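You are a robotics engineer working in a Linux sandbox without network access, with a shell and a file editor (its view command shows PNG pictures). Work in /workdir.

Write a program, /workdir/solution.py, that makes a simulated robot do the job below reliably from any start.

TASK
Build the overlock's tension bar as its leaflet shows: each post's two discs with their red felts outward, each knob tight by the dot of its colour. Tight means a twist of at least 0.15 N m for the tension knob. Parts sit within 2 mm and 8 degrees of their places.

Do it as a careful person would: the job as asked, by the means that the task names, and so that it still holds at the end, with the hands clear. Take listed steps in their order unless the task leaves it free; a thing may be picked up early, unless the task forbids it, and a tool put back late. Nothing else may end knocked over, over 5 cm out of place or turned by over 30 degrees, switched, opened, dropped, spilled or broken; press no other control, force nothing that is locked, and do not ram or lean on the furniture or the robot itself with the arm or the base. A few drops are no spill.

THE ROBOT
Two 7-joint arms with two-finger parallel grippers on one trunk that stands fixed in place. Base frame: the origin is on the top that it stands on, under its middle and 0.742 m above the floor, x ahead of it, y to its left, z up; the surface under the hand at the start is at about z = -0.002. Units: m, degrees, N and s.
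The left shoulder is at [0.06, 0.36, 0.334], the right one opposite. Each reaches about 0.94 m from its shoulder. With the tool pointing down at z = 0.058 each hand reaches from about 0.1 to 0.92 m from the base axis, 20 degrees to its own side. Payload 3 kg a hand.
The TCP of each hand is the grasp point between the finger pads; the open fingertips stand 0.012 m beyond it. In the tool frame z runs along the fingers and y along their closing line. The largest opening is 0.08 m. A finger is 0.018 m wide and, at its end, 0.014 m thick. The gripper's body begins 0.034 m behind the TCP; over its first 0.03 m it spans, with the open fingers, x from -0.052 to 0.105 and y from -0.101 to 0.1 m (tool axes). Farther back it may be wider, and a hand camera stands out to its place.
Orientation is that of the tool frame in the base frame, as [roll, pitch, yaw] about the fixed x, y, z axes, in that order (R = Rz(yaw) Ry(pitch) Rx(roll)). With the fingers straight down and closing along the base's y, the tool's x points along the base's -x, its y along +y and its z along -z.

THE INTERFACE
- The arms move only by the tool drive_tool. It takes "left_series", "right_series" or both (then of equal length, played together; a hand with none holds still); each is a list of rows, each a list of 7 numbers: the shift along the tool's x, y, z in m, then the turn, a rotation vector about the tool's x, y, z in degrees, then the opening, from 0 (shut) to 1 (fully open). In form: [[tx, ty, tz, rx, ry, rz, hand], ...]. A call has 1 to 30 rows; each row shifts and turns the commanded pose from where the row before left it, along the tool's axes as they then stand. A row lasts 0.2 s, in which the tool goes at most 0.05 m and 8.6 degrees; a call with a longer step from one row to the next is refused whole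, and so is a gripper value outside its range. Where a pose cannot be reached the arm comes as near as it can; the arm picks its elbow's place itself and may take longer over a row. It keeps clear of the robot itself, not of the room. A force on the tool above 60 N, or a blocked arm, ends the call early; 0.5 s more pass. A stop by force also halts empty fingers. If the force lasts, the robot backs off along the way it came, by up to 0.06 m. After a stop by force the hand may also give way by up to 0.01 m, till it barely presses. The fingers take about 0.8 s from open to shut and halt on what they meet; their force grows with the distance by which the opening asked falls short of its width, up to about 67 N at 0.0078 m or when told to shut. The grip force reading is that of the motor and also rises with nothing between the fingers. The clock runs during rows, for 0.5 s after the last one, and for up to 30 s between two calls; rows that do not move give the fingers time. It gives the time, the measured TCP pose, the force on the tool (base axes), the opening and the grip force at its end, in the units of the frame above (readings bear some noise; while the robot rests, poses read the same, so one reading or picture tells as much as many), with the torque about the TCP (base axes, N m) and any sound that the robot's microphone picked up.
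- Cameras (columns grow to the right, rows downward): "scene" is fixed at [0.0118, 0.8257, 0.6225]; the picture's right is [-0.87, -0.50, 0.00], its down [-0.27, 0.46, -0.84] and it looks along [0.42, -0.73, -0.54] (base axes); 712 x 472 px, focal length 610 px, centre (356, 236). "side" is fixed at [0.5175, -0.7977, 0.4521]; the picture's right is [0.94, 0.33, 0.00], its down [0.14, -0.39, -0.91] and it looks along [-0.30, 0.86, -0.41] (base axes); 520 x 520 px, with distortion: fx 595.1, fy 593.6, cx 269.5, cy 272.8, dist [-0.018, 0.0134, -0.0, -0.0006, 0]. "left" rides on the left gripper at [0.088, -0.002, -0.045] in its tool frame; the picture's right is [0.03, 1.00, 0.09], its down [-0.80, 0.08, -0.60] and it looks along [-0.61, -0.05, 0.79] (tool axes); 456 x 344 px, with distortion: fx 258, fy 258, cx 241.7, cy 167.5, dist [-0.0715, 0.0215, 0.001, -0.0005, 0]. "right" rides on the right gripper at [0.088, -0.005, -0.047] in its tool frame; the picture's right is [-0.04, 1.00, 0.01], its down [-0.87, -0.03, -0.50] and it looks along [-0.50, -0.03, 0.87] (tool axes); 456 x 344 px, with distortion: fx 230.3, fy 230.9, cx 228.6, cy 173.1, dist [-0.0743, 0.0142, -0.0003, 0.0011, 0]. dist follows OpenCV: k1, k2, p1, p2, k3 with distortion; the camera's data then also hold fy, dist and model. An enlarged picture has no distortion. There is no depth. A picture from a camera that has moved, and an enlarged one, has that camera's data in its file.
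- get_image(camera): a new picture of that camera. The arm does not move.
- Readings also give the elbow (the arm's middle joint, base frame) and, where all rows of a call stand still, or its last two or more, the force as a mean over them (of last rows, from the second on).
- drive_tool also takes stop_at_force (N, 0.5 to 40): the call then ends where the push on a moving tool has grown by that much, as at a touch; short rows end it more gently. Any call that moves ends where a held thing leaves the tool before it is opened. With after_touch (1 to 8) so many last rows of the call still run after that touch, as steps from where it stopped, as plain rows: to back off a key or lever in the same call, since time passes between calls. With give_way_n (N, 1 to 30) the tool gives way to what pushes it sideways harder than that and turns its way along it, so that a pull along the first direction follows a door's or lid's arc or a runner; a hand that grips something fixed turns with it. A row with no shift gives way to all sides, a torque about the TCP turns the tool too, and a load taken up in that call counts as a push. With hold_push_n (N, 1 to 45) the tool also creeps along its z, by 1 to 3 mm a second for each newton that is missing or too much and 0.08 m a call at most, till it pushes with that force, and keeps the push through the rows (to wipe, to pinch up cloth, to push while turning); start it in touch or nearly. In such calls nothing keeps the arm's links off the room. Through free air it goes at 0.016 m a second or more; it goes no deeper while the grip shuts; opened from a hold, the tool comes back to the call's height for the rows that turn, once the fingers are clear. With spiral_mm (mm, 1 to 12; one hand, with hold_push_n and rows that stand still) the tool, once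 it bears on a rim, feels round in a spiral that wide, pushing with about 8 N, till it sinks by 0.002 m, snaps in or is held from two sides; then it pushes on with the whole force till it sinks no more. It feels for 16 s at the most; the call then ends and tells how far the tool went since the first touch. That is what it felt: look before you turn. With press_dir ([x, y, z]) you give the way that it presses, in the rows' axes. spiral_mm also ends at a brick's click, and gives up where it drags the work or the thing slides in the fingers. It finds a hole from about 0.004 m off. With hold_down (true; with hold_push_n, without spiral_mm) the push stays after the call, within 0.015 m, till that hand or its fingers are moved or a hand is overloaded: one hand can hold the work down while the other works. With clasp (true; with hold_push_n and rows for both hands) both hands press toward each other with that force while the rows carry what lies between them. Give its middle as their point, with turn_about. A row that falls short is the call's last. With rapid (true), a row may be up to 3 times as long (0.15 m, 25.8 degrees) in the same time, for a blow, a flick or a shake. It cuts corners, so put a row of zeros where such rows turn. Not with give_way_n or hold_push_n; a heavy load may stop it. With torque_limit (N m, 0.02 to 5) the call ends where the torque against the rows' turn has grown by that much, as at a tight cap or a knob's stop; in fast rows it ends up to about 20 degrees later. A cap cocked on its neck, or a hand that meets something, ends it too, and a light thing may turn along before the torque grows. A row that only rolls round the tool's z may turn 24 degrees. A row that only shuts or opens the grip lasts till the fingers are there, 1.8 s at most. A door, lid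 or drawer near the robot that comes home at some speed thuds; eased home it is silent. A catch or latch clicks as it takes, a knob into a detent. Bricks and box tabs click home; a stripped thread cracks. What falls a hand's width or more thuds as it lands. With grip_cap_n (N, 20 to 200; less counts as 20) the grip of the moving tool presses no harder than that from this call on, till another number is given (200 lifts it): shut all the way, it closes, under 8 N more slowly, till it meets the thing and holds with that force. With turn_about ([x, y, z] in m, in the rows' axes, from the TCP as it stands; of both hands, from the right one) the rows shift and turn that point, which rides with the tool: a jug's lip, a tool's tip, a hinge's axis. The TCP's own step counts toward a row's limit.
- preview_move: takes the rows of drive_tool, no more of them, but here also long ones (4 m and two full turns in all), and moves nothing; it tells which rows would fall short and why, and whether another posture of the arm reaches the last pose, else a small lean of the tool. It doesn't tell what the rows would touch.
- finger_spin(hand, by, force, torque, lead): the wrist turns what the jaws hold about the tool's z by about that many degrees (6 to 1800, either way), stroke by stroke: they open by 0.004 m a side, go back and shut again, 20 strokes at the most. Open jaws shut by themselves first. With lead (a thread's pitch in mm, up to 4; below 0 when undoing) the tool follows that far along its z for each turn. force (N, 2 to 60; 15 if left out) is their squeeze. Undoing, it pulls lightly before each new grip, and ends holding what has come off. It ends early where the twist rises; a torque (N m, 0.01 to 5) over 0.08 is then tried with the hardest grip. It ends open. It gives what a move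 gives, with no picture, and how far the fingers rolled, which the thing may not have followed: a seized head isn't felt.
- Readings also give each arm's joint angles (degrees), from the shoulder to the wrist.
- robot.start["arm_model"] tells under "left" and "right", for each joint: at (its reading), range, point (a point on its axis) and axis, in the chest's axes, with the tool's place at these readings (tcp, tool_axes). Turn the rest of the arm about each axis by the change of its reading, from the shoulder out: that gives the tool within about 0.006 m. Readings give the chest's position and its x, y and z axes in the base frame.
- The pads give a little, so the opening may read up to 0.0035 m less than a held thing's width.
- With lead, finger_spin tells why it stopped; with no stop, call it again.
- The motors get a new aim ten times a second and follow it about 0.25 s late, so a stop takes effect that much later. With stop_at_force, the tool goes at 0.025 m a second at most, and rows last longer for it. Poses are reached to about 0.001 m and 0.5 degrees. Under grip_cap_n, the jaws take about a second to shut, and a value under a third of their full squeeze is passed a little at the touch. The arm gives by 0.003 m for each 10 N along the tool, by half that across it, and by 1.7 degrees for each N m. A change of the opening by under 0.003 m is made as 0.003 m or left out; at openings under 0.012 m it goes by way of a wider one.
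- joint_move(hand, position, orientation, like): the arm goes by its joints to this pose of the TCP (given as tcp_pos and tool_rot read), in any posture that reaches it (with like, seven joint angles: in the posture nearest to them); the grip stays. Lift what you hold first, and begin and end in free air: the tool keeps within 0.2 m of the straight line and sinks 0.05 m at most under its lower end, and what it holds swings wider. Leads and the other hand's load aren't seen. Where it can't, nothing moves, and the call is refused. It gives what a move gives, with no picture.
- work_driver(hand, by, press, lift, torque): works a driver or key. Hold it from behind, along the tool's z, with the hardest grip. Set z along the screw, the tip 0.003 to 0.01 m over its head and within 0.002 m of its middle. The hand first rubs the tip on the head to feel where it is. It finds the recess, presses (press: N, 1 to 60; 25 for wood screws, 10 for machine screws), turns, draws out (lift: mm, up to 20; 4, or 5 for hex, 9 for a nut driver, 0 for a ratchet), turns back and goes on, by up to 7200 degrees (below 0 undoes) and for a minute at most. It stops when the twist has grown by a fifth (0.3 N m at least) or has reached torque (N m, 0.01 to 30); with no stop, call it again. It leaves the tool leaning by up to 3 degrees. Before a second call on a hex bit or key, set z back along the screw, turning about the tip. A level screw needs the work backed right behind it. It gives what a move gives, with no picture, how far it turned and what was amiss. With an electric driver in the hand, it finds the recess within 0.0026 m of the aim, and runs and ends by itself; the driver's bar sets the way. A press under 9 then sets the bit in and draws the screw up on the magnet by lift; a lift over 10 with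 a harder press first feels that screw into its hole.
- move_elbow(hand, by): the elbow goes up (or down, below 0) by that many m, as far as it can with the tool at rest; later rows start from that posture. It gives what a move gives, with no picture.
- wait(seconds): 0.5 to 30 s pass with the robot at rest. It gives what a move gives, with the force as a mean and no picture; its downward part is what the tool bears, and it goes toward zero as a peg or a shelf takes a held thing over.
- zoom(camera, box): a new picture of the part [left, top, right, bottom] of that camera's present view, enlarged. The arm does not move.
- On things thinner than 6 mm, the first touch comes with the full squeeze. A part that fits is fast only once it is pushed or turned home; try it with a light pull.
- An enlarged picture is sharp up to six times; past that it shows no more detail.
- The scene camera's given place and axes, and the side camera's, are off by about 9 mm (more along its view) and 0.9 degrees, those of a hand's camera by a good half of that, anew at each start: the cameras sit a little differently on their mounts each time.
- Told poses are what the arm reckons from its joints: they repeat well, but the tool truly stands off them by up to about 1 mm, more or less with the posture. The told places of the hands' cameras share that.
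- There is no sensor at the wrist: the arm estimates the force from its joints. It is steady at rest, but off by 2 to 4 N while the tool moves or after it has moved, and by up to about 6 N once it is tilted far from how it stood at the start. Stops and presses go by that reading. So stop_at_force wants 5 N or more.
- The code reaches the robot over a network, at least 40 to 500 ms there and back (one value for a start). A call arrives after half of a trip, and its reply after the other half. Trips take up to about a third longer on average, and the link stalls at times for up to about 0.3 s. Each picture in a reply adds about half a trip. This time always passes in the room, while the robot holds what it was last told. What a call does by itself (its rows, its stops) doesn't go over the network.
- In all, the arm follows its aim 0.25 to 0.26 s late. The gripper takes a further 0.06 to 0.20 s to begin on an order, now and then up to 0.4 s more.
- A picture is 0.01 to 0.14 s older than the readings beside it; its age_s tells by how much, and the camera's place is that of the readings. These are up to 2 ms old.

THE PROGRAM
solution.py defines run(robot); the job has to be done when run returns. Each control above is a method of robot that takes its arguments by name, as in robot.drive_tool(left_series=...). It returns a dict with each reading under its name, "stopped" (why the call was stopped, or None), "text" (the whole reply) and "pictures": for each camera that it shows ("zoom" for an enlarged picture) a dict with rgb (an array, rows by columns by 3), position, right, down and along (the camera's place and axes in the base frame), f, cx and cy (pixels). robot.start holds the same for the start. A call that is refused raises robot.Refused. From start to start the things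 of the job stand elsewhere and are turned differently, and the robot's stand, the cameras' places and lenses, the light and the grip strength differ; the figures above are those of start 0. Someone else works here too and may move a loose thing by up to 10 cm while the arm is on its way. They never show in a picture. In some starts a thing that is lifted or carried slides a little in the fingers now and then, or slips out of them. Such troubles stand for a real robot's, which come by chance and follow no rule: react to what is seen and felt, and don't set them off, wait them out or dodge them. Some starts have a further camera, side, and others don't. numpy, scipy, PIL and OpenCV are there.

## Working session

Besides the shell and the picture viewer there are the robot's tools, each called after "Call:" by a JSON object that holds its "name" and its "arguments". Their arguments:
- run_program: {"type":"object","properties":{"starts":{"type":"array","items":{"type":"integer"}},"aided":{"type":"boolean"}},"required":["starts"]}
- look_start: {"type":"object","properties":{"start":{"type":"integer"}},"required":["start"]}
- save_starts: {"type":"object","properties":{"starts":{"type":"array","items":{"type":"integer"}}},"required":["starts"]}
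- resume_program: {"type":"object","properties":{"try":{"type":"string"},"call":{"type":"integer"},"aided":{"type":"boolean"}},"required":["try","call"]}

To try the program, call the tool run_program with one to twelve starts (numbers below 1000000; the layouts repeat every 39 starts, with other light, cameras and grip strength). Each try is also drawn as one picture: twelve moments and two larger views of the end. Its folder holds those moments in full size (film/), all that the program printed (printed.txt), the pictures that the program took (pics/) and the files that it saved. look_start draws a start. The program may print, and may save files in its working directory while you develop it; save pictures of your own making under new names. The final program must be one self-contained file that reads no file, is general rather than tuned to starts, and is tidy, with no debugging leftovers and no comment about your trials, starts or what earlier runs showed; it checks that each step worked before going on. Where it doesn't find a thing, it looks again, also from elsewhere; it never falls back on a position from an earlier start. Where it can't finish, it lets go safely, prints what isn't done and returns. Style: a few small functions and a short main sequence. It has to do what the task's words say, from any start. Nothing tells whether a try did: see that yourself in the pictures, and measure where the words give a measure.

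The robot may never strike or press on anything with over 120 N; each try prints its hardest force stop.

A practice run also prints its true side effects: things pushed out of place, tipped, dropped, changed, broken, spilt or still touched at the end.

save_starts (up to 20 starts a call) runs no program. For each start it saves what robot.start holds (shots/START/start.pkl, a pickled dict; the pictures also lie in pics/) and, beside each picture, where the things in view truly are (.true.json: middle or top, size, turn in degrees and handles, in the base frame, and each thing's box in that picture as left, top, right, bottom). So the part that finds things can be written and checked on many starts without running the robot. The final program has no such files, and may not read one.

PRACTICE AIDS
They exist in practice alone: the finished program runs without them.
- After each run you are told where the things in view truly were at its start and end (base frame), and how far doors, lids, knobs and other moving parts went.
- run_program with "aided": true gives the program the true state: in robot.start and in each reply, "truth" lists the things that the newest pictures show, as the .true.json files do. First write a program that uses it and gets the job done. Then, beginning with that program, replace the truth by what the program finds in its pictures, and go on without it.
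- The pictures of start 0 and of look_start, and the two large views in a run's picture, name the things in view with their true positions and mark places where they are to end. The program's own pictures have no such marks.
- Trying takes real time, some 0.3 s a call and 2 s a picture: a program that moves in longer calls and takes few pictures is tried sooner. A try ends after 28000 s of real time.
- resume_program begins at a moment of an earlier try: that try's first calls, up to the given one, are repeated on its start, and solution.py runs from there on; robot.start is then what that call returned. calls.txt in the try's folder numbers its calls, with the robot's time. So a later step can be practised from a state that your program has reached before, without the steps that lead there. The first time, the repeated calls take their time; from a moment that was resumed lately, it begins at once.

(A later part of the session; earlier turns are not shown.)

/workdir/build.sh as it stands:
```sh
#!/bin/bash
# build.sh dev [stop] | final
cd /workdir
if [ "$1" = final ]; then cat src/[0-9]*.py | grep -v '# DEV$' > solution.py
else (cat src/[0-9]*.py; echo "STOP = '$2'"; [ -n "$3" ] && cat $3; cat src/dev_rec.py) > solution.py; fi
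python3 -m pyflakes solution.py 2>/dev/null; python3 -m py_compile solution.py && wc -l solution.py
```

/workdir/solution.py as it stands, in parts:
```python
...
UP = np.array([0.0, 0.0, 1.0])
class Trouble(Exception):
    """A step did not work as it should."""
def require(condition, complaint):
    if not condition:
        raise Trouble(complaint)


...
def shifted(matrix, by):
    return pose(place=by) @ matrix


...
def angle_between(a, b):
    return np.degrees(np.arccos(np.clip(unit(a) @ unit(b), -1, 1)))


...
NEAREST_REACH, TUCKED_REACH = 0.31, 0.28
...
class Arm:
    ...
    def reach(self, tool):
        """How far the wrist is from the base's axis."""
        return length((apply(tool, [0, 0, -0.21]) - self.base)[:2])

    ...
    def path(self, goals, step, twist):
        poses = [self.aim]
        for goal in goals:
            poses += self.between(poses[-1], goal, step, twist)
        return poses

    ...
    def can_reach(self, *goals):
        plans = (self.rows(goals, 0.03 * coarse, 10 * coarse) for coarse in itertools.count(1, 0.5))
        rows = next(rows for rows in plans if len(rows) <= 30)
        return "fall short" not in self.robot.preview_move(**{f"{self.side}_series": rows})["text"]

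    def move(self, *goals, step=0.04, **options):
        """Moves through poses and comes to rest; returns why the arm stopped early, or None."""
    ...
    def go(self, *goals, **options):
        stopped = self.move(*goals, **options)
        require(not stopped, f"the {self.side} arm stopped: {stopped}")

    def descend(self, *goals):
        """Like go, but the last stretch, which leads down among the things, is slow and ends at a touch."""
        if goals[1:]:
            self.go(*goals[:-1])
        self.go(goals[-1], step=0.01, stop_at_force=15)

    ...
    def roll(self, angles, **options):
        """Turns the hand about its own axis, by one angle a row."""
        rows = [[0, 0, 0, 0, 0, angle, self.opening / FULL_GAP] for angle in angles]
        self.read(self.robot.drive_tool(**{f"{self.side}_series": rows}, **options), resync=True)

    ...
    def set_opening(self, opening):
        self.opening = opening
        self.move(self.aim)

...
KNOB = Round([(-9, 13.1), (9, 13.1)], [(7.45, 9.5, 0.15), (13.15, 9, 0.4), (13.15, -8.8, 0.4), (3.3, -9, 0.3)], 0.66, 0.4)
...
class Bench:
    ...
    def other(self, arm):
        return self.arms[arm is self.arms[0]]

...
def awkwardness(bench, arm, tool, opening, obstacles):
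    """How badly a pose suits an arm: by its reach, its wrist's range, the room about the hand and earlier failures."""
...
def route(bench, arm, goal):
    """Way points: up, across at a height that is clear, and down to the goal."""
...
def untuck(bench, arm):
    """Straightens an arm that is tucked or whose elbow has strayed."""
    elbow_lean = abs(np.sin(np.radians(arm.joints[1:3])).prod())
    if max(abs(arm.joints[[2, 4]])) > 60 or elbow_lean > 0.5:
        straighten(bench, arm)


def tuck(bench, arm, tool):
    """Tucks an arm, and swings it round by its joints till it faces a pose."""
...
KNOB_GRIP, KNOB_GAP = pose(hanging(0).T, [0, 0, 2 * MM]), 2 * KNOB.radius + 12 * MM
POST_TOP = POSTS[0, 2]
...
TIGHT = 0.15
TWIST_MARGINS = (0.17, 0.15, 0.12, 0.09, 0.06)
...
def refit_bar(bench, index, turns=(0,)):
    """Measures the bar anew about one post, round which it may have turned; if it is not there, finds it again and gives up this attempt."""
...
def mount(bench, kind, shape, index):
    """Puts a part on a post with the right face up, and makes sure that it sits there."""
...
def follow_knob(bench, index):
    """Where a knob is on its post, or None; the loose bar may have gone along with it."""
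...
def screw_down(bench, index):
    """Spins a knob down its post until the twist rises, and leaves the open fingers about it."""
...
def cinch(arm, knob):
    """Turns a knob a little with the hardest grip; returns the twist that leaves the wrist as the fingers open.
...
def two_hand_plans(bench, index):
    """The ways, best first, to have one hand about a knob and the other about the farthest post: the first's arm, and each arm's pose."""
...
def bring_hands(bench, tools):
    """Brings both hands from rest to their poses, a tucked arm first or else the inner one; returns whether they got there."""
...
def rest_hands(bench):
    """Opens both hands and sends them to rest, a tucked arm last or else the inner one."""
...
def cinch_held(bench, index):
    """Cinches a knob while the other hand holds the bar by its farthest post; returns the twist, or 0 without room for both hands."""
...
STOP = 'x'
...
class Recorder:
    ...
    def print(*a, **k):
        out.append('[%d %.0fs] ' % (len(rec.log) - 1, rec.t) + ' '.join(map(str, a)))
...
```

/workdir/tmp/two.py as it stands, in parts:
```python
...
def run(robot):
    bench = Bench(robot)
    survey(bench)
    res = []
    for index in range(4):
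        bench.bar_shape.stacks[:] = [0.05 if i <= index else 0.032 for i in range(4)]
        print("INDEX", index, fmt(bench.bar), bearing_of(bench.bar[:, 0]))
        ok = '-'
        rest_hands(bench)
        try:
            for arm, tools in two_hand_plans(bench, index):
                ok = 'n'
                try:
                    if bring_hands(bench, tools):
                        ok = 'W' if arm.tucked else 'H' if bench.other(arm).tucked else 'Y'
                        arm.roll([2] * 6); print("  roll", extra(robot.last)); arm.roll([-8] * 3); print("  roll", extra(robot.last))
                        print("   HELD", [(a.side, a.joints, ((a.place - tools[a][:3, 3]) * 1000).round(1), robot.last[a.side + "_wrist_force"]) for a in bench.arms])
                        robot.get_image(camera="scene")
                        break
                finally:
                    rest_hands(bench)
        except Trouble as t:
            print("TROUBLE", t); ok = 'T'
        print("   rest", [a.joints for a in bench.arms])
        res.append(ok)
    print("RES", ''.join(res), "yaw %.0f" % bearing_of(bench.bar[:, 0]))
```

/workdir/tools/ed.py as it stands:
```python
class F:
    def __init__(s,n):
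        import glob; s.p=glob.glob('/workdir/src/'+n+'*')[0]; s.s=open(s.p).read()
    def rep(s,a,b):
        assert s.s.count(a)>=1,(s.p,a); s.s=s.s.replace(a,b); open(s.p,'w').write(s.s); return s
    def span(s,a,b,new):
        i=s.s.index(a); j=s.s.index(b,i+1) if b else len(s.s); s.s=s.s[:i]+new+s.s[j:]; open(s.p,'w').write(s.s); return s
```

Call:
{"name": "run_program", "arguments": {"starts": [3050,3042,3059,3061,3065,3076,3067,3056,3045,3066], "aided": true}}

```text
start 3050: the program crashed; ended at 194 s after 133 calls; force stops 0; side effects: none; picture: runs/081_start3050/film.png
truly, at the start (base frame, m): tension bar middle [0.211, 0.11, 0.027], turned -82.0 degrees; tension disc middle [0.216, 0.483, 0.015], turned 68.0 degrees; tension disc middle [0.304, 0.465, 0.015], turned -105.0 degrees; needle spring middle [0.264, -0.286, 0.012], turned -75.0 degrees; tension disc middle [0.293, 0.414, 0.015], turned 83.0 degrees; tension disc middle [0.205, 0.432, 0.015], turned 94.0 degrees; needle spring middle [0.361, -0.248, 0.012], turned 161.0 degrees; tension disc middle [0.194, 0.381, 0.015], turned -110.0 degrees; tension disc middle [0.282, 0.363, 0.015], turned 83.0 degrees; looper spring middle [0.263, -0.204, 0.012], turned 105.0 degrees; tension disc middle [0.271, 0.311, 0.015], turned -128.0 degrees; tension disc middle [0.183, 0.33, 0.015], turned 69.0 degrees; looper spring middle [0.258, -0.143, 0.012], turned 63.0 degrees; tension knob middle [0.435, -0.24, 0.014], turned 141.0 degrees; tension knob middle [0.441, -0.097, 0.006], turned -89.0 degrees; tension knob middle [0.424, -0.284, 0.014], turned 87.0 degrees
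truly, at the end (base frame, m): tension bar middle [0.211, 0.11, 0.027], turned -82.0 degrees; tension disc middle [0.216, 0.483, 0.015], turned 68.0 degrees; tension disc middle [0.304, 0.465, 0.015], turned -105.0 degrees; needle spring middle [0.264, -0.286, 0.012], turned -75.0 degrees; tension disc middle [0.293, 0.414, 0.015], turned 83.0 degrees; tension disc middle [0.205, 0.432, 0.015], turned 94.0 degrees; needle spring middle [0.361, -0.248, 0.012], turned 161.0 degrees; tension disc middle [0.194, 0.381, 0.015], turned -110.0 degrees; tension disc middle [0.282, 0.363, 0.015], turned 83.0 degrees; looper spring middle [0.263, -0.204, 0.012], turned 105.0 degrees; tension disc middle [0.271, 0.311, 0.015], turned -128.0 degrees; tension disc middle [0.183, 0.33, 0.015], turned 69.0 degrees; looper spring middle [0.258, -0.143, 0.012], turned 63.0 degrees; tension knob middle [0.435, -0.24, 0.014], turned 141.0 degrees; tension knob middle [0.441, -0.097, 0.006], turned -89.0 degrees; tension knob middle [0.424, -0.284, 0.014], turned 87.0 degrees
real 127 s [133 194s] RES W--H yaw -83

start 3042: the program crashed; ended at 216 s after 124 calls; force stops 0; side effects: none; picture: runs/081_start3042/film.png
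truly, at the start (base frame, m): tension bar middle [0.214, 0.026, 0.028], turned 81.0 degrees; tension disc middle [0.351, -0.134, 0.017], turned -83.0 degrees; tension disc middle [0.439, -0.117, 0.017], turned 107.0 degrees; needle spring middle [0.391, 0.36, 0.014], turned -153.0 degrees; tension disc middle [0.449, -0.168, 0.017], turned -70.0 degrees; tension disc middle [0.361, -0.185, 0.017], turned 99.0 degrees; needle spring middle [0.234, 0.327, 0.014], turned 43.0 degrees; tension disc middle [0.371, -0.237, 0.017], turned -80.0 degrees; tension disc middle [0.46, -0.219, 0.017], turned -91.0 degrees; looper spring middle [0.227, 0.255, 0.014], turned -56.0 degrees; tension disc middle [0.469, -0.27, 0.017], turned 97.0 degrees; tension disc middle [0.381, -0.287, 0.017], turned -86.0 degrees; looper spring middle [0.455, -0.312, 0.006], turned 19.0 degrees; tension knob middle [0.34, 0.347, 0.015], turned -105.0 degrees; tension knob middle [0.356, 0.299, 0.015], turned 167.0 degrees; tension knob middle [0.282, 0.378, 0.015], turned 3.0 degrees
truly, at the end (base frame, m): tension bar middle [0.214, 0.026, 0.028], turned 81.0 degrees; tension disc middle [0.351, -0.134, 0.017], turned -83.0 degrees; tension disc middle [0.439, -0.117, 0.017], turned 107.0 degrees; needle spring middle [0.391, 0.36, 0.014], turned -153.0 degrees; tension disc middle [0.449, -0.168, 0.017], turned -70.0 degrees; tension disc middle [0.361, -0.185, 0.017], turned 99.0 degrees; needle spring middle [0.234, 0.327, 0.014], turned 43.0 degrees; tension disc middle [0.371, -0.237, 0.017], turned -80.0 degrees; tension disc middle [0.46, -0.219, 0.017], turned -91.0 degrees; looper spring middle [0.227, 0.255, 0.014], turned -56.0 degrees; tension disc middle [0.469, -0.27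, 0.017], turned 97.0 degrees; tension disc middle [0.381, -0.287, 0.017], turned -86.0 degrees; looper spring middle [0.455, -0.312, 0.006], turned 19.0 degrees; tension knob middle [0.34, 0.347, 0.015], turned -105.0 degrees; tension knob middle [0.356, 0.299, 0.015], turned 167.0 degrees; tension knob middle [0.282, 0.378, 0.015], turned 3.0 degrees
real 135 s [124 216s] RES Y--W yaw 81

start 3059: the program crashed; ended at 172 s after 124 calls; force stops 0; side effects: none; picture: runs/081_start3059/film.png
truly, at the start (base frame, m): tension bar middle [0.202, 0.03, 0.022], turned 74.0 degrees; tension disc middle [0.244, -0.174, 0.011], turned -91.0 degrees; tension disc middle [0.333, -0.183, 0.011], turned -118.0 degrees; needle spring middle [0.327, 0.355, 0.008], turned -10.0 degrees; tension disc middle [0.328, -0.235, 0.011], turned -106.0 degrees; tension disc middle [0.239, -0.227, 0.011], turned -94.0 degrees; needle spring middle [0.311, -0.169, 0.008], turned -55.0 degrees; tension disc middle [0.234, -0.278, 0.011], turned 108.0 degrees; tension disc middle [0.324, -0.287, 0.011], turned -95.0 degrees; looper spring middle [0.336, 0.298, 0.008], turned -51.0 degrees; tension disc middle [0.319, -0.338, 0.011], turned -106.0 degrees; tension disc middle [0.229, -0.33, 0.011], turned 94.0 degrees; looper spring middle [0.285, 0.265, 0.008], turned 97.0 degrees; tension knob middle [0.401, 0.204, 0.009], turned -8.0 degrees; tension knob middle [0.465, 0.336, 0.009], turned 47.0 degrees; tension knob middle [0.27, -0.379, 0.001], turned 3.0 degrees
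truly, at the end (base frame, m): tension bar middle [0.202, 0.03, 0.022], turned 74.0 degrees; tension disc middle [0.244, -0.174, 0.011], turned -91.0 degrees; tension disc middle [0.333, -0.183, 0.011], turned -118.0 degrees; needle spring middle [0.327, 0.355, 0.008], turned -10.0 degrees; tension disc middle [0.328, -0.235, 0.011], turned -106.0 degrees; tension disc middle [0.239, -0.227, 0.011], turned -94.0 degrees; needle spring middle [0.311, -0.169, 0.008], turned -55.0 degrees; tension disc middle [0.234, -0.278, 0.011], turned 108.0 degrees; tension disc middle [0.324, -0.287, 0.011], turned -95.0 degrees; looper spring middle [0.336, 0.298, 0.008], turned -51.0 degrees; tension disc middle [0.319, -0.338, 0.011], turned -106.0 degrees; tension disc middle [0.229, -0.33, 0.011], turned 94.0 degrees; looper spring middle [0.285, 0.265, 0.008], turned 97.0 degrees; tension knob middle [0.401, 0.204, 0.009], turned -8.0 degrees; tension knob middle [0.465, 0.336, 0.009], turned 47.0 degrees; tension knob middle [0.27, -0.379, 0.001], turned 3.0 degrees
real 118 s [124 172s] RES Y--W yaw 75

start 3061: the program crashed; ended at 185 s after 128 calls; force stops 0; side effects: none; picture: runs/081_start3061/film.png
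truly, at the start (base frame, m): tension bar middle [0.25, 0.023, 0.021], turned 71.0 degrees; tension disc middle [0.24, 0.398, 0.01], turned -77.0 degrees; tension disc middle [0.33, 0.393, 0.01], turned 73.0 degrees; needle spring middle [0.271, -0.256, 0.007], turned 81.0 degrees; tension disc middle [0.327, 0.34, 0.01], turned 70.0 degrees; tension disc middle [0.236, 0.346, 0.01], turned -110.0 degrees; needle spring middle [0.184, -0.283, 0.007], turned -88.0 degrees; tension disc middle [0.233, 0.294, 0.01], turned 96.0 degrees; tension disc middle [0.324, 0.288, 0.01], turned 74.0 degrees; looper spring middle [0.219, -0.163, 0.007], turned -17.0 degrees; tension disc middle [0.321, 0.236, 0.01], turned 93.0 degrees; tension disc middle [0.231, 0.242, 0.01], turned 67.0 degrees; looper spring middle [0.161, -0.149, -0.001], turned -91.0 degrees; tension knob middle [0.323, -0.281, 0.008], turned 26.0 degrees; tension knob middle [0.339, -0.244, 0.008], turned -46.0 degrees; tension knob middle [0.295, -0.378, 0.004], turned 68.0 degrees
truly, at the end (base frame, m): tension bar middle [0.25, 0.023, 0.021], turned 71.0 degrees; tension disc middle [0.24, 0.398, 0.01], turned -77.0 degrees; tension disc middle [0.33, 0.393, 0.01], turned 73.0 degrees; needle spring middle [0.271, -0.256, 0.007], turned 81.0 degrees; tension disc middle [0.327, 0.34, 0.01], turned 70.0 degrees; tension disc middle [0.236, 0.346, 0.01], turned -110.0 degrees; needle spring middle [0.184, -0.283, 0.007], turned -88.0 degrees; tension disc middle [0.233, 0.294, 0.01], turned 96.0 degrees; tension disc middle [0.324, 0.288, 0.01], turned 74.0 degrees; looper spring middle [0.219, -0.163, 0.007], turned -17.0 degrees; tension disc middle [0.321, 0.236, 0.01], turned 93.0 degrees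; tension disc middle [0.231, 0.242, 0.01], turned 67.0 degrees; looper spring middle [0.161, -0.149, -0.001], turned -91.0 degrees; tension knob middle [0.323, -0.281, 0.008], turned 26.0 degrees; tension knob middle [0.339, -0.244, 0.008], turned -46.0 degrees; tension knob middle [0.295, -0.378, 0.004], turned 68.0 degrees
real 121 s [128 184s] RES YY-Y yaw 72

start 3065: the program crashed; ended at 170 s after 128 calls; force stops 0; side effects: none; picture: runs/081_start3065/film.png
truly, at the start (base frame, m): tension bar middle [0.262, 0.005, 0.027], turned 73.0 degrees; tension disc middle [0.329, 0.389, 0.016], turned 99.0 degrees; tension disc middle [0.419, 0.379, 0.016], turned 82.0 degrees; needle spring middle [0.406, -0.25, 0.013], turned 50.0 degrees; tension disc middle [0.413, 0.327, 0.016], turned -90.0 degrees; tension disc middle [0.323, 0.338, 0.016], turned -90.0 degrees; needle spring middle [0.235, -0.327, 0.013], turned -100.0 degrees; tension disc middle [0.317, 0.287, 0.016], turned 91.0 degrees; tension disc middle [0.406, 0.276, 0.016], turned 85.0 degrees; looper spring middle [0.357, -0.252, 0.013], turned 150.0 degrees; tension disc middle [0.4, 0.224, 0.016], turned -102.0 degrees; tension disc middle [0.311, 0.234, 0.016], turned 95.0 degrees; looper spring middle [0.313, -0.156, 0.005], turned -112.0 degrees; tension knob middle [0.427, -0.358, 0.01], turned -14.0 degrees; tension knob middle [0.402, -0.171, 0.006], turned -62.0 degrees; tension knob middle [0.331, -0.39, 0.014], turned -123.0 degrees
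truly, at the end (base frame, m): tension bar middle [0.262, 0.005, 0.027], turned 73.0 degrees; tension disc middle [0.329, 0.389, 0.016], turned 99.0 degrees; tension disc middle [0.419, 0.379, 0.016], turned 82.0 degrees; needle spring middle [0.406, -0.25, 0.013], turned 50.0 degrees; tension disc middle [0.413, 0.327, 0.016], turned -90.0 degrees; tension disc middle [0.323, 0.338, 0.016], turned -90.0 degrees; needle spring middle [0.235, -0.327, 0.013], turned -100.0 degrees; tension disc middle [0.317, 0.287, 0.016], turned 91.0 degrees; tension disc middle [0.406, 0.276, 0.016], turned 85.0 degrees; looper spring middle [0.357, -0.252, 0.013], turned 150.0 degrees; tension disc middle [0.4, 0.224, 0.016], turned -102.0 degrees; tension disc middle [0.311, 0.234, 0.016], turned 95.0 degrees; looper spring middle [0.313, -0.156, 0.005], turned -112.0 degrees; tension knob middle [0.427, -0.358, 0.01], turned -14.0 degrees; tension knob middle [0.402, -0.171, 0.006], turned -62.0 degrees; tension knob middle [0.331, -0.39, 0.014], turned -123.0 degrees
real 113 s [128 170s] RES YY-Y yaw 73

start 3076: the program crashed; ended at 197 s after 126 calls; force stops 0; side effects: none; picture: runs/081_start3076/film.png
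truly, at the start (base frame, m): tension bar middle [0.266, 0.107, 0.022], turned -62.0 degrees; tension disc middle [0.168, 0.479, 0.011], turned 96.0 degrees; tension disc middle [0.256, 0.495, 0.011], turned -84.0 degrees; needle spring middle [0.266, -0.062, 0.0], turned 11.0 degrees; tension disc middle [0.266, 0.444, 0.011], turned -70.0 degrees; tension disc middle [0.177, 0.427, 0.011], turned -66.0 degrees; needle spring middle [0.418, -0.182, 0.008], turned -120.0 degrees; tension disc middle [0.187, 0.376, 0.011], turned 103.0 degrees; tension disc middle [0.275, 0.393, 0.011], turned 87.0 degrees; looper spring middle [0.305, -0.265, 0.0], turned 167.0 degrees; tension disc middle [0.285, 0.342, 0.011], turned 93.0 degrees; tension disc middle [0.197, 0.325, 0.011], turned -73.0 degrees; looper spring middle [0.504, -0.232, 0.0], turned 14.0 degrees; tension knob middle [0.36, -0.162, 0.009], turned -108.0 degrees; tension knob middle [0.461, -0.14, 0.009], turned 117.0 degrees; tension knob middle [0.453, -0.243, 0.006], turned 160.0 degrees
truly, at the end (base frame, m): tension bar middle [0.266, 0.107, 0.022], turned -62.0 degrees; tension disc middle [0.168, 0.479, 0.011], turned 96.0 degrees; tension disc middle [0.256, 0.495, 0.011], turned -84.0 degrees; needle spring middle [0.266, -0.062, 0.0], turned 11.0 degrees; tension disc middle [0.266, 0.444, 0.011], turned -70.0 degrees; tension disc middle [0.177, 0.427, 0.011], turned -66.0 degrees; needle spring middle [0.418, -0.182, 0.008], turned -120.0 degrees; tension disc middle [0.187, 0.376, 0.011], turned 103.0 degrees; tension disc middle [0.275, 0.393, 0.011], turned 87.0 degrees; looper spring middle [0.305, -0.265, 0.0], turned 167.0 degrees; tension disc middle [0.285, 0.342, 0.011],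 turned 93.0 degrees; tension disc middle [0.197, 0.325, 0.011], turned -73.0 degrees; looper spring middle [0.504, -0.232, 0.0], turned 14.0 degrees; tension knob middle [0.36, -0.162, 0.009], turned -108.0 degrees; tension knob middle [0.461, -0.14, 0.009], turned 117.0 degrees; tension knob middle [0.453, -0.243, 0.006], turned 160.0 degrees
real 126 s [126 197s] RES W--T yaw -62

start 3067: the program crashed; ended at 208 s after 137 calls; force stops 0; side effects: none; picture: runs/081_start3067/film.png
truly, at the start (base frame, m): tension bar middle [0.238, 0.066, 0.021], turned 153.0 degrees; tension disc middle [0.206, 0.418, 0.009], turned -86.0 degrees; tension disc middle [0.296, 0.415, 0.009], turned 91.0 degrees; needle spring middle [0.288, -0.364, 0.006], turned -116.0 degrees; tension disc middle [0.294, 0.363, 0.009], turned 85.0 degrees; tension disc middle [0.204, 0.365, 0.009], turned 95.0 degrees; needle spring middle [0.444, -0.176, 0.006], turned 106.0 degrees; tension disc middle [0.203, 0.313, 0.009], turned -82.0 degrees; tension disc middle [0.293, 0.311, 0.009], turned 97.0 degrees; looper spring middle [0.279, -0.228, 0.006], turned 164.0 degrees; tension disc middle [0.291, 0.259, 0.009], turned -77.0 degrees; tension disc middle [0.201, 0.262, 0.009], turned -93.0 degrees; looper spring middle [0.334, -0.331, 0.006], turned -5.0 degrees; tension knob middle [0.443, -0.249, 0.008], turned 29.0 degrees; tension knob middle [0.384, -0.176, 0.008], turned -153.0 degrees; tension knob middle [0.354, -0.239, 0.008], turned 119.0 degrees
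truly, at the end (base frame, m): tension bar middle [0.238, 0.066, 0.021], turned 153.0 degrees; tension disc middle [0.206, 0.418, 0.009], turned -86.0 degrees; tension disc middle [0.296, 0.415, 0.009], turned 91.0 degrees; needle spring middle [0.288, -0.364, 0.006], turned -116.0 degrees; tension disc middle [0.294, 0.363, 0.009], turned 85.0 degrees; tension disc middle [0.204, 0.365, 0.009], turned 95.0 degrees; needle spring middle [0.444, -0.176, 0.006], turned 106.0 degrees; tension disc middle [0.203, 0.313, 0.009], turned -82.0 degrees; tension disc middle [0.293, 0.311, 0.009], turned 97.0 degrees; looper spring middle [0.279, -0.228, 0.006], turned 164.0 degrees; tension disc middle [0.291, 0.259, 0.009], turned -77.0 degrees; tension disc middle [0.201, 0.262, 0.009], turned -93.0 degrees; looper spring middle [0.334, -0.331, 0.006], turned -5.0 degrees; tension knob middle [0.443, -0.249, 0.008], turned 29.0 degrees; tension knob middle [0.384, -0.176, 0.008], turned -153.0 degrees; tension knob middle [0.354, -0.239, 0.008], turned 119.0 degrees
real 136 s [137 208s] RES Y-YW yaw 153

start 3056: the program crashed; ended at 377 s after 200 calls; force stops 0; side effects: none; picture: runs/081_start3056/film.png
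truly, at the start (base frame, m): tension bar middle [0.217, -0.094, 0.028], turned -179.0 degrees; tension disc middle [0.203, 0.346, 0.017], turned 71.0 degrees; tension disc middle [0.293, 0.343, 0.017], turned -81.0 degrees; needle spring middle [0.168, -0.209, 0.014], turned -138.0 degrees; tension disc middle [0.291, 0.291, 0.017], turned -107.0 degrees; tension disc middle [0.201, 0.294, 0.017], turned -103.0 degrees; needle spring middle [0.197, -0.232, 0.014], turned -74.0 degrees; tension disc middle [0.199, 0.242, 0.017], turned 77.0 degrees; tension disc middle [0.289, 0.239, 0.017], turned -64.0 degrees; looper spring middle [0.321, -0.187, 0.014], turned 151.0 degrees; tension disc middle [0.288, 0.187, 0.017], turned -96.0 degrees; tension disc middle [0.197, 0.19, 0.017], turned -95.0 degrees; looper spring middle [0.297, -0.25, 0.014], turned 11.0 degrees; tension knob middle [0.357, -0.23, 0.015], turned 40.0 degrees; tension knob middle [0.282, -0.213, 0.015], turned -133.0 degrees; tension knob middle [0.309, -0.349, 0.015], turned 134.0 degrees
truly, at the end (base frame, m): tension bar middle [0.217, -0.094, 0.028], turned -179.0 degrees; tension disc middle [0.203, 0.346, 0.017], turned 71.0 degrees; tension disc middle [0.293, 0.343, 0.017], turned -81.0 degrees; needle spring middle [0.168, -0.209, 0.014], turned -138.0 degrees; tension disc middle [0.291, 0.291, 0.017], turned -107.0 degrees; tension disc middle [0.201, 0.294, 0.017], turned -103.0 degrees; needle spring middle [0.197, -0.232, 0.014], turned -74.0 degrees; tension disc middle [0.199, 0.242, 0.017], turned 77.0 degrees; tension disc middle [0.289, 0.239, 0.017], turned -64.0 degrees; looper spring middle [0.321, -0.187, 0.014], turned 151.0 degrees; tension disc middle [0.288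, 0.187, 0.017], turned -96.0 degrees; tension disc middle [0.197, 0.19, 0.017], turned -95.0 degrees; looper spring middle [0.297, -0.25, 0.014], turned 11.0 degrees; tension knob middle [0.357, -0.23, 0.015], turned 40.0 degrees; tension knob middle [0.282, -0.213, 0.015], turned -133.0 degrees; tension knob middle [0.309, -0.349, 0.015], turned 134.0 degrees
real 229 s [200 376s] RES YnTW yaw -178

start 3045: the program crashed; ended at 224 s after 132 calls; force stops 0; side effects: none; picture: runs/081_start3045/film.png
truly, at the start (base frame, m): tension bar middle [0.25, 0.09, 0.028], turned 6.0 degrees; tension disc middle [0.352, -0.217, 0.016], turned -91.0 degrees; tension disc middle [0.442, -0.222, 0.016], turned -83.0 degrees; needle spring middle [0.226, 0.269, 0.013], turned -43.0 degrees; tension disc middle [0.438, -0.274, 0.016], turned -99.0 degrees; tension disc middle [0.349, -0.269, 0.016], turned -101.0 degrees; needle spring middle [0.347, 0.314, 0.013], turned -96.0 degrees; tension disc middle [0.346, -0.321, 0.016], turned 85.0 degrees; tension disc middle [0.436, -0.326, 0.016], turned -109.0 degrees; looper spring middle [0.372, 0.178, 0.013], turned -53.0 degrees; tension disc middle [0.433, -0.377, 0.016], turned 89.0 degrees; tension disc middle [0.343, -0.372, 0.016], turned 107.0 degrees; looper spring middle [0.3, -0.418, 0.005], turned 57.0 degrees; tension knob middle [0.409, 0.23, 0.015], turned 148.0 degrees; tension knob middle [0.348, 0.223, 0.015], turned 23.0 degrees; tension knob middle [0.292, 0.281, 0.015], turned 51.0 degrees
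truly, at the end (base frame, m): tension bar middle [0.25, 0.09, 0.028], turned 6.0 degrees; tension disc middle [0.352, -0.217, 0.016], turned -91.0 degrees; tension disc middle [0.442, -0.222, 0.016], turned -83.0 degrees; needle spring middle [0.226, 0.269, 0.013], turned -43.0 degrees; tension disc middle [0.438, -0.274, 0.016], turned -99.0 degrees; tension disc middle [0.349, -0.269, 0.016], turned -101.0 degrees; needle spring middle [0.347, 0.314, 0.013], turned -96.0 degrees; tension disc middle [0.346, -0.321, 0.016], turned 85.0 degrees; tension disc middle [0.436, -0.326, 0.016], turned -109.0 degrees; looper spring middle [0.372, 0.178, 0.013], turned -53.0 degrees; tension disc middle [0.433, -0.377, 0.016], turned 89.0 degrees; tension disc middle [0.343, -0.372, 0.016], turned 107.0 degrees; looper spring middle [0.3, -0.418, 0.005], turned 57.0 degrees; tension knob middle [0.409, 0.23, 0.015], turned 148.0 degrees; tension knob middle [0.348, 0.223, 0.015], turned 23.0 degrees; tension knob middle [0.292, 0.281, 0.015], turned 51.0 degrees
real 142 s [132 223s] RES YY-Y yaw 7

start 3066: the program crashed; ended at 178 s after 128 calls; force stops 0; side effects: none; picture: runs/081_start3066/film.png
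truly, at the start (base frame, m): tension bar middle [0.272, -0.032, 0.023], turned -85.0 degrees; tension disc middle [0.31, -0.273, 0.011], turned -58.0 degrees; tension disc middle [0.398, -0.254, 0.011], turned 111.0 degrees; needle spring middle [0.474, -0.267, 0.0], turned 57.0 degrees; tension disc middle [0.409, -0.304, 0.011], turned -66.0 degrees; tension disc middle [0.321, -0.323, 0.011], turned 91.0 degrees; needle spring middle [0.308, 0.232, 0.008], turned 86.0 degrees; tension disc middle [0.332, -0.375, 0.011], turned -82.0 degrees; tension disc middle [0.421, -0.355, 0.011], turned 89.0 degrees; looper spring middle [0.347, 0.341, 0.008], turned 97.0 degrees; tension disc middle [0.431, -0.406, 0.011], turned 113.0 degrees; tension disc middle [0.344, -0.426, 0.011], turned 81.0 degrees; looper spring middle [0.317, -0.195, 0.0], turned -70.0 degrees; tension knob middle [0.427, 0.253, 0.01], turned -59.0 degrees; tension knob middle [0.423, 0.37, 0.01], turned -109.0 degrees; tension knob middle [0.328, 0.292, 0.01], turned -29.0 degrees
truly, at the end (base frame, m): tension bar middle [0.272, -0.032, 0.023], turned -85.0 degrees; tension disc middle [0.31, -0.273, 0.011], turned -58.0 degrees; tension disc middle [0.398, -0.254, 0.011], turned 111.0 degrees; needle spring middle [0.474, -0.267, 0.0], turned 57.0 degrees; tension disc middle [0.409, -0.304, 0.011], turned -66.0 degrees; tension disc middle [0.321, -0.323, 0.011], turned 91.0 degrees; needle spring middle [0.308, 0.232, 0.008], turned 86.0 degrees; tension disc middle [0.332, -0.375, 0.011], turned -82.0 degrees; tension disc middle [0.421, -0.355, 0.011], turned 89.0 degrees; looper spring middle [0.347, 0.341, 0.008], turned 97.0 degrees; tension disc middle [0.431, -0.406, 0.011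], turned 113.0 degrees; tension disc middle [0.344, -0.426, 0.011], turned 81.0 degrees; looper spring middle [0.317, -0.195, 0.0], turned -70.0 degrees; tension knob middle [0.427, 0.253, 0.01], turned -59.0 degrees; tension knob middle [0.423, 0.37, 0.01], turned -109.0 degrees; tension knob middle [0.328, 0.292, 0.01], turned -29.0 degrees
real 119 s [128 178s] RES YY-Y yaw -84
```

```bash
cd /workdir && cp tmp/final_v6.py solution.py; for s in 3050 3076 3056; do echo == $s; sed -n '/INDEX 0/,$p' runs/081_start$s/out.txt | cut -c1-260; done; grep -h -E "stop:|roll .+[a-z]{5}" runs/081_*/out.txt | grep -v "head pan" | cut -c1-200
```

```text
== 3050
[73 65s] INDEX 0 [213.12 109.92  18.42] ax [0. 0.] -82.92102017221454
[77 78s]    plan left [ 3.  -2.5] [0.095 0.048] ['0.21/0', '0.39/6']
[77 78s]    plan right [10.4  8.9] [0.095 0.066] ['0.58/0', '0.47/36']
[82 92s]    tucked left [  93.1   13.3  -52.8  148.2 -154.7  -27.2  -19.9]
[89 105s]   roll 
[90 106s]   roll 
[90 106s]    HELD [('left', array([  77.4,   12.3,  -42.7,  161.6, -139.2,  -12.4,  -30.8]), array([ 0.2, -0. , -0.1]), [-1.4, -0.6, 0.3]), ('right', array([ 24. ,  20.4,  30.7, 151.9, -46.4,   8.7,   1.5]), array([ 3.6, -0.8, -3.1]), [0.3, -0.4, 1.2])]
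[99 127s]    rest [array([ -9.1, -28.6, -15.9, 133.1,  -7.7,  74.5,   6.9]), array([-58.3, -30.1,  25.2, 132.7,  12.6,  75.3, -11.2])]
[99 127s] INDEX 1 [213.12 109.92  18.42] ax [0. 0.] -82.92102017221454
[103 132s]    plan left [ 2.5 -2.5] [0.095 0.048] ['0.27/0', '0.39/6']
[103 132s]    plan right [10.3  8.9] [0.095 0.066] ['0.52/0', '0.47/36']
[103 132s]    rest [array([ -9.1, -28.6, -15.9, 133.1,  -7.7,  74.5,   6.9]), array([-58.2, -30.1,  25.2, 132.7,  12.6,  75.3, -11.2])]
[103 132s] INDEX 2 [213.12 109.92  18.42] ax [0. 0.] -82.92102017221454
[107 137s]    plan left [11.2 10.4] [0.095 0.09 ] ['0.32/0', '0.62/12']
[107 137s]    plan right [-2.5  2.2] [0.055 0.077] ['0.47/0', '0.23/36']
[107 137s]    rest [array([ -9.1, -28.6, -15.9, 133.1,  -7.7,  74.5,   6.9]), array([-58.2, -30.1,  25.2, 132.7,  12.6,  75.3, -11.2])]
[107 137s] INDEX 3 [213.12 109.92  18.42] ax [0. 0.] -82.92102017221454
[111 142s]    plan left [10.5 10.4] [0.095 0.09 ] ['0.38/0', '0.62/12']
[111 142s]    plan right [-2.3  2.2] [0.055 0.077] ['0.41/0', '0.23/36']
[116 157s]    tucked left [  94.7   13.8  -54.5  148.2 -153.9  -27.3 -110.8]
[123 170s]   roll 
[124 172s]   roll 
[124 172s]    HELD [('left', array([  -8.9,   30.7,    6.5,  159.9, -120.2,  -27.3, -192.4]), array([-0.5, -0.3,  0.4]), [-0.2, -0.1, 0.4]), ('right', array([-64.6, -20.6, 139.2, 149.9,  42.9,  19.3, -73.8]), array([ 3.8, -0.6, -2.9]), [0.3, 1.8, 1.5])]
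[133 194s]    rest [array([ -9.2, -28. , -15.8, 132.8,  -7.7,  74.7,   7. ]), array([-142.8,   46.6,  131. ,  130.5,  -33.2,   85.3,   30.1])]
[133 194s] RES W--H yaw -83
== 3076
[73 77s] INDEX 0 [269.37 108.27  14.46] ax [0. 0.] -62.36467609305289
[77 92s]    plan left [ 2.2 -0.5] [0.095 0.043] ['0.24/0', '0.41/24']
[77 92s]    plan right [9.2 9.2] [0.095 0.066] ['0.57/0', '0.52/36']
[82 107s]    tucked left [  88.6   13.   -50.6  147.9 -155.8  -27.    -0.6]
[89 121s]   roll 
[90 122s]   roll 
[90 122s]    HELD [('left', array([  71.8,   15.5,  -38.8,  157.3, -137.5,  -14.3,  -12.9]), array([ 0.3,  0.7, -0.7]), [0.1, -1.3, -2.0]), ('right', array([   9. ,   30.2,   48.8,  146. ,   53.6,   -4.6, -106. ]), array([1.5, 1. , 1.3]), [-0.6, 0.3, 0.8])]
[99 145s]    rest [array([ -9.1, -28.4, -16.1, 133.2,  -7.6,  74.4,   7. ]), array([-62.2, -31.2,  28.1, 132.4,  14.8,  76.2, -13.2])]
[99 145s] INDEX 1 [269.37 108.27  14.46] ax [0. 0.] -62.36467609305289
[103 150s]    plan left [ 2.  -0.5] [0.095 0.043] ['0.30/0', '0.41/24']
[103 150s]    plan right [8.9 9.2] [0.095 0.066] ['0.53/0', '0.52/36']
[103 150s]    rest [array([ -9.1, -28.4, -16.1, 133.2,  -7.6,  74.4,   7. ]), array([-62.1, -31.2,  28. , 132.4,  14.8,  76.2, -13.2])]
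[103 150s] INDEX 2 [269.37 108.27  14.46] ax [0. 0.] -62.36467609305289
[107 156s]    plan left [10.9  9. ] [0.079 0.09 ] ['0.36/0', '0.62/12']
[107 156s]    plan right [-0.7  1. ] [0.055 0.066] ['0.49/0', '0.18/36']
[107 156s]    rest [array([ -9.1, -28.4, -16.1, 133.2,  -7.6,  74.4,   7. ]), array([-62.1, -31.2,  28. , 132.4,  14.8,  76.2, -13.2])]
[107 156s] INDEX 3 [269.37 108.27  14.46] ax [0. 0.] -62.36467609305289
[111 162s]    plan left [10.5  9. ] [0.079 0.09 ] ['0.42/0', '0.62/12']
[111 162s]    plan right [-0.1  1. ] [0.055 0.066] ['0.46/0', '0.18/36']
[116 177s]    tucked left [  87.5   12.8  -49.3  147.9 -156.8  -26.9  -74.8]
[118 179s]    stop: out of reach [242.3 173.7  97.4] [  48.8    3.6  -34.9  170.1 -100.1  -17.9 -157.1]
[126 197s] TROUBLE the left arm stopped: out of reach
[126 197s]    rest [array([ -9.4, -28.4, -15.8, 133.1,  -7.6,  74.7,   7. ]), array([-62. , -31.1,  28. , 132.4,  14.8,  76.2, -13.1])]
[126 197s] RES W--T yaw -62
== 3056
[76 78s] INDEX 0 [217.81 -97.19  19.79] ax [0. 0.] -178.37084163334845
[80 92s]    plan left [5.8 4.2] [0.055 0.048] ['0.52/0', '0.26/6']
[80 92s]    plan right [7.6 3.2] [0.055 0.048] ['0.37/0', '0.46/6']
[85 108s]    tucked right [ 127.6   15.6  -60.9  148.9 -148.8  -28.2 -142.5]
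[89 112s]    no way left left hand would fall short: row 21, 22, 23, 24, 25, 26 (row 21: the arm would meet the other arm; short by 0.018 m and 0.0 degrees; no clear posture reaches the last pose from here; it does with the tool turned by [-15.0, 0.0, 0.0] deg
[104 151s]   roll 
[105 152s]   roll 
[105 152s]    HELD [('left', array([ 53.2,  22.1,  25.1, 140.9, -40.7,  23.1, 116.5]), array([-1.4, -0.3,  0.6]), [-0.8, -1.7, -0.2]), ('right', array([ 140.4,  -40. , -109.8,  153.9,  -76.6,   38.3,  -95.5]), array([ 0. ,  0.9, -0.8]), [-0.5, -0.6, -0.1])]
[111 169s]    rest [array([ -1.8, -29.4, -21.8, 132.9, -10.8,  74.8,   9.8]), array([ 30.1, -42.6, -45.1, 131.7, -28.8,  82. ,  26.1])]
[111 169s] INDEX 1 [217.81 -97.19  19.79] ax [0. 0.] -178.37084163334845
[115 175s]    plan left [5.2 4.2] [0.055 0.048] ['0.49/0', '0.26/6']
[115 175s]    plan right [7.5 3.2] [0.055 0.048] ['0.32/0', '0.46/6']
[120 191s]    tucked right [ 126.6   15.4  -59.5  148.7 -149.9  -28.1 -141.1]
[124 195s]    no way left left hand would fall short: row 19, 20, 21, 22, 23, 24, 25 (row 19: the arm would meet the other arm; short by 0.029 m and 7.0 degrees; no clear posture reaches the last pose from here; it does with the tool turned by [-22.0, 21.0, 0.
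[136 222s]    no way right right hand would fall short: row 25 (row 25: the arm would meet the robot's body; short by 0.018 m and 0.0 degrees; another posture of the arm reaches the last pose)
[140 233s]    rest [array([  2. , -29.9, -25.1, 132.6, -12.3,  75.5,  11. ]), array([ -8.8, -28. , -15.8, 132.7,  -7.8,  74.7,   7.1])]
[140 233s] INDEX 2 [217.81 -97.19  19.79] ax [0. 0.] -178.37084163334845
[144 238s]    plan left [2.3 7.1] [0.055 0.048] ['0.48/0', '0.42/18']
[144 238s]    plan right [3.3 5.5] [0.055 0.048] ['0.29/0', '0.54/18']
[149 254s]    tucked right [ 103.9   12.3  -46.2  147.6 -158.9  -26.6 -142.6]
[153 258s]    no way left left hand would fall short: row 21, 22, 23, 24, 25, 26 (row 21: the arm would meet the other arm; short by 0.021 m and 0.0 degrees; no clear posture reaches the last pose from here; it does with the tool turned by [-14.0, -4.0, 5.0] d
[167 293s]    stop: out of reach [320.9 -91.1 115. ] [  63.3    3.8  -19.6  149.8   13.7   43.3 -164.5]
[172 309s] TROUBLE the right arm stopped: out of reach
[172 309s]    rest [array([  0.3, -29.9, -23.6, 132.9, -11.8,  75. ,  10.5]), array([ -8.4, -28.1, -16.3, 132.7,  -7.9,  74.6,   7.3])]
[172 309s] INDEX 3 [217.81 -97.19  19.79] ax [0. 0.] -178.37084163334845
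[176 315s]    plan left [3.4 7.1] [0.055 0.048] ['0.46/0', '0.42/18']
[176 315s]    plan right [4.4 5.5] [0.055 0.048] ['0.27/0', '0.54/18']
[181 331s]    tucked right [ 126.1   15.3  -58.9  148.5 -150.2  -28.1 -140.9]
[189 349s]   roll 
[190 351s]   roll 
[190 351s]    HELD [('left', array([ -7.8,  55.4,  60.9, 125.7, -48.7,  42.6, -78.2]), array([-1.1, -0.1,  0. ]), [1.0, -0.7, 0.3]), ('right', array([ 103.9,   17.8,  -38. ,  151.2, -141.8,  -17.9, -163. ]), array([-0.2, -0.7,  0.2]), [0.1, -1.2, -0.3])]
[200 376s]    rest [array([-144. ,   45.6,  131.5,  130.9,  -32.4,   84.4,   29.4]), array([ -8.8, -27.9, -15.9, 132.5,  -7.5,  74.8,   6.7])]
[200 376s] RES YnTW yaw -178
[167 293s]    stop: out of reach [320.9 -91.1 115. ] [  63.3    3.8  -19.6  149.8   13.7   43.3 -164.5]
[127 184s]   roll stops so far: 1 stopped in row 2 (left hand): the arm was blocked (arm near the other arm); the commanded pose is now the measured one
[118 179s]    stop: out of reach [242.3 173.7  97.4] [  48.8    3.6  -34.9  170.1 -100.1  -17.9 -157.1]
```

```bash
cd /workdir && grep -l "near the other arm" runs/081_*/out.txt; grep -h -A1 "cinch" runs/078_*/out.txt | grep " bar " | awk '{print $NF}' | sort -n | head -5 | tr '\n' ' '; python - <<'E'
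import sys; sys.path.insert(0,'tools')
from ed import F
f=F('70')
f.rep("""        options.append((awkwardness(bench, arm, tool, KNOB_GAP, obstacles) + crossing + 50 * bulge, bulge, tool))
""","""        tucking = (arm.reach(tool) < NEAREST_REACH) * (50 if pitch else 3)
        options.append((awkwardness(bench, arm, tool, KNOB_GAP, obstacles) + crossing + tucking + 50 * bulge, bulge, tool))
""")
f.rep("""        ways = [*route(bench, arm, shifted(tools[arm], UP * 0.025)), tools[arm]]
        if not arm.can_reach(*ways):
""","""        ways = route(bench, arm, shifted(tool, UP * 0.025))
        if not arm.can_reach(*ways, tool) or arm.move(*ways) or arm.move(tool, step=0.01, stop_at_force=15):
""").rep("""            return False
        arm.descend(*ways)
""","""            return False
""").rep("""    for arm in sorted(tools, key=lambda arm: (arm.reach(tools[arm]) >= NEAREST_REACH, tools[arm][0, 3])):
        if arm.reach(tools[arm]) < NEAREST_REACH:
            tuck(bench, arm, tools[arm])
""","""    for arm in sorted(tools, key=lambda arm: (arm.reach(tools[arm]) >= NEAREST_REACH, tools[arm][0, 3])):
        tool = tools[arm]
        if arm.reach(tool) < NEAREST_REACH:
            tuck(bench, arm, tool)
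""")
f.span("def cinch_held(", None, '''def cinch_held(bench, index):
    """Cinches a knob while the other hand holds the bar by its farthest post; returns whether the twist was reached that way."""
    untuck(bench, bench.arm)
    rest_hands(bench)
    for arm, tools in two_hand_plans(bench, index):
        try:
            if bring_hands(bench, tools):
                bench.arm = arm
                bench.other(arm).set_opening(0)
                print("   HELD", [(a.side, a.tucked) for a in bench.arms], bench.other(arm).gap)  # DEV
                knob = follow_knob(bench, index)
                require(knob, "it got away from the fingers")
                for margin in TWIST_MARGINS[1:]:
                    if cinch(arm, knob) > TIGHT + margin:
                        return True
                    arm.roll([-8] * 2)
        finally:
            rest_hands(bench)
    print("   ALONE")  # DEV
    return False


def lift_off(bench, index):
    """Lifts the open hand off a knob; returns by how many degrees the bar has turned since it was last measured."""
    along = bench.bar[:3, 0]
    bench.arm.go(shifted(bench.arm.aim, UP * 0.035), step=0.01)
    refit_bar(bench, index, range(-30, 31, 5))
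    return angle_between(along, bench.bar[:3, 0])


def tighten(bench, kind, index):
    """Screws a knob down until the twist is measured with a margin, with the other hand's help where the bar turns along.
    A knob that has come off is put on again first."""
    print("TIGHTEN", index)  # DEV
    if bench.bar_shape.stacks[index] < POST_TOP:
        mount(bench, kind, KNOB, index)
    knob = screw_down(bench, index)
    bench.arm.roll([-8] * 8)
    lift_off(bench, index)
    for margin in TWIST_MARGINS:
        twist, turned = cinch(bench.arm, knob), lift_off(bench, index)
        if STOP == "both" and index in (0, 3): print("   forced", cinch_held(bench, index)); return  # DEV
        if twist > TIGHT + margin:
            return
        if turned > 4:
            require(cinch_held(bench, index) or twist > TIGHT, "the bar turns along with it")
            return
    raise Trouble("it is not tight yet")
''')
E
sed -i 's/arm.roll(\[-8\] \* 3)/arm.roll([-8] * 2)/; s/for index in range(4):/for index in (0, 3):/' tmp/two.py
./build.sh dev x tmp/two.py; printf '_run2 = run\ndef run(robot):\n    _run2(robot)\n    raise SystemExit(1)\n' >> solution.py
```

```text
runs/081_start3067/out.txt
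0.66 0.81 0.82 0.83 0.84 1709 solution.py
```

Call:
{"name": "run_program", "arguments": {"starts": [3050,3076], "aided": true}}

```text
start 3050: the program crashed; ended at 179 s after 125 calls; force stops 0; side effects: none; picture: runs/082_start3050/film.png
truly, at the start (base frame, m): tension bar middle [0.211, 0.11, 0.027], turned -82.0 degrees; tension disc middle [0.216, 0.483, 0.015], turned 68.0 degrees; tension disc middle [0.304, 0.465, 0.015], turned -105.0 degrees; needle spring middle [0.264, -0.286, 0.012], turned -75.0 degrees; tension disc middle [0.293, 0.414, 0.015], turned 83.0 degrees; tension disc middle [0.205, 0.432, 0.015], turned 94.0 degrees; needle spring middle [0.361, -0.248, 0.012], turned 161.0 degrees; tension disc middle [0.194, 0.381, 0.015], turned -110.0 degrees; tension disc middle [0.282, 0.363, 0.015], turned 83.0 degrees; looper spring middle [0.263, -0.204, 0.012], turned 105.0 degrees; tension disc middle [0.271, 0.311, 0.015], turned -128.0 degrees; tension disc middle [0.183, 0.33, 0.015], turned 69.0 degrees; looper spring middle [0.258, -0.143, 0.012], turned 63.0 degrees; tension knob middle [0.435, -0.24, 0.014], turned 141.0 degrees; tension knob middle [0.441, -0.097, 0.006], turned -89.0 degrees; tension knob middle [0.424, -0.284, 0.014], turned 87.0 degrees
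truly, at the end (base frame, m): tension bar middle [0.211, 0.11, 0.027], turned -82.0 degrees; tension disc middle [0.216, 0.483, 0.015], turned 68.0 degrees; tension disc middle [0.304, 0.465, 0.015], turned -105.0 degrees; needle spring middle [0.264, -0.286, 0.012], turned -75.0 degrees; tension disc middle [0.293, 0.414, 0.015], turned 83.0 degrees; tension disc middle [0.205, 0.432, 0.015], turned 94.0 degrees; needle spring middle [0.361, -0.248, 0.012], turned 161.0 degrees; tension disc middle [0.194, 0.381, 0.015], turned -110.0 degrees; tension disc middle [0.282, 0.363, 0.015], turned 83.0 degrees; looper spring middle [0.263, -0.204, 0.012], turned 105.0 degrees; tension disc middle [0.271, 0.311, 0.015], turned -128.0 degrees; tension disc middle [0.183, 0.33, 0.015], turned 69.0 degrees; looper spring middle [0.258, -0.143, 0.012], turned 63.0 degrees; tension knob middle [0.435, -0.24, 0.014], turned 141.0 degrees; tension knob middle [0.441, -0.097, 0.006], turned -89.0 degrees; tension knob middle [0.424, -0.284, 0.014], turned 87.0 degrees
real 105 s [125 179s] RES WH yaw -83

start 3076: the program crashed; ended at 150 s after 103 calls; force stops 0; side effects: none; picture: runs/082_start3076/film.png
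truly, at the start (base frame, m): tension bar middle [0.266, 0.107, 0.022], turned -62.0 degrees; tension disc middle [0.168, 0.479, 0.011], turned 96.0 degrees; tension disc middle [0.256, 0.495, 0.011], turned -84.0 degrees; needle spring middle [0.266, -0.062, 0.0], turned 11.0 degrees; tension disc middle [0.266, 0.444, 0.011], turned -70.0 degrees; tension disc middle [0.177, 0.427, 0.011], turned -66.0 degrees; needle spring middle [0.418, -0.182, 0.008], turned -120.0 degrees; tension disc middle [0.187, 0.376, 0.011], turned 103.0 degrees; tension disc middle [0.275, 0.393, 0.011], turned 87.0 degrees; looper spring middle [0.305, -0.265, 0.0], turned 167.0 degrees; tension disc middle [0.285, 0.342, 0.011], turned 93.0 degrees; tension disc middle [0.197, 0.325, 0.011], turned -73.0 degrees; looper spring middle [0.504, -0.232, 0.0], turned 14.0 degrees; tension knob middle [0.36, -0.162, 0.009], turned -108.0 degrees; tension knob middle [0.461, -0.14, 0.009], turned 117.0 degrees; tension knob middle [0.453, -0.243, 0.006], turned 160.0 degrees
truly, at the end (base frame, m): tension bar middle [0.266, 0.107, 0.022], turned -62.0 degrees; tension disc middle [0.168, 0.479, 0.011], turned 96.0 degrees; tension disc middle [0.256, 0.495, 0.011], turned -84.0 degrees; needle spring middle [0.266, -0.062, 0.0], turned 11.0 degrees; tension disc middle [0.266, 0.444, 0.011], turned -70.0 degrees; tension disc middle [0.177, 0.427, 0.011], turned -66.0 degrees; needle spring middle [0.418, -0.182, 0.008], turned -120.0 degrees; tension disc middle [0.187, 0.376, 0.011], turned 103.0 degrees; tension disc middle [0.275, 0.393, 0.011], turned 87.0 degrees; looper spring middle [0.305, -0.265, 0.0], turned 167.0 degrees; tension disc middle [0.285, 0.342, 0.011],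 turned 93.0 degrees; tension disc middle [0.197, 0.325, 0.011], turned -73.0 degrees; looper spring middle [0.504, -0.232, 0.0], turned 14.0 degrees; tension knob middle [0.36, -0.162, 0.009], turned -108.0 degrees; tension knob middle [0.461, -0.14, 0.009], turned 117.0 degrees; tension knob middle [0.453, -0.243, 0.006], turned 160.0 degrees
real 89 s [103 150s] RES W- yaw -62
```

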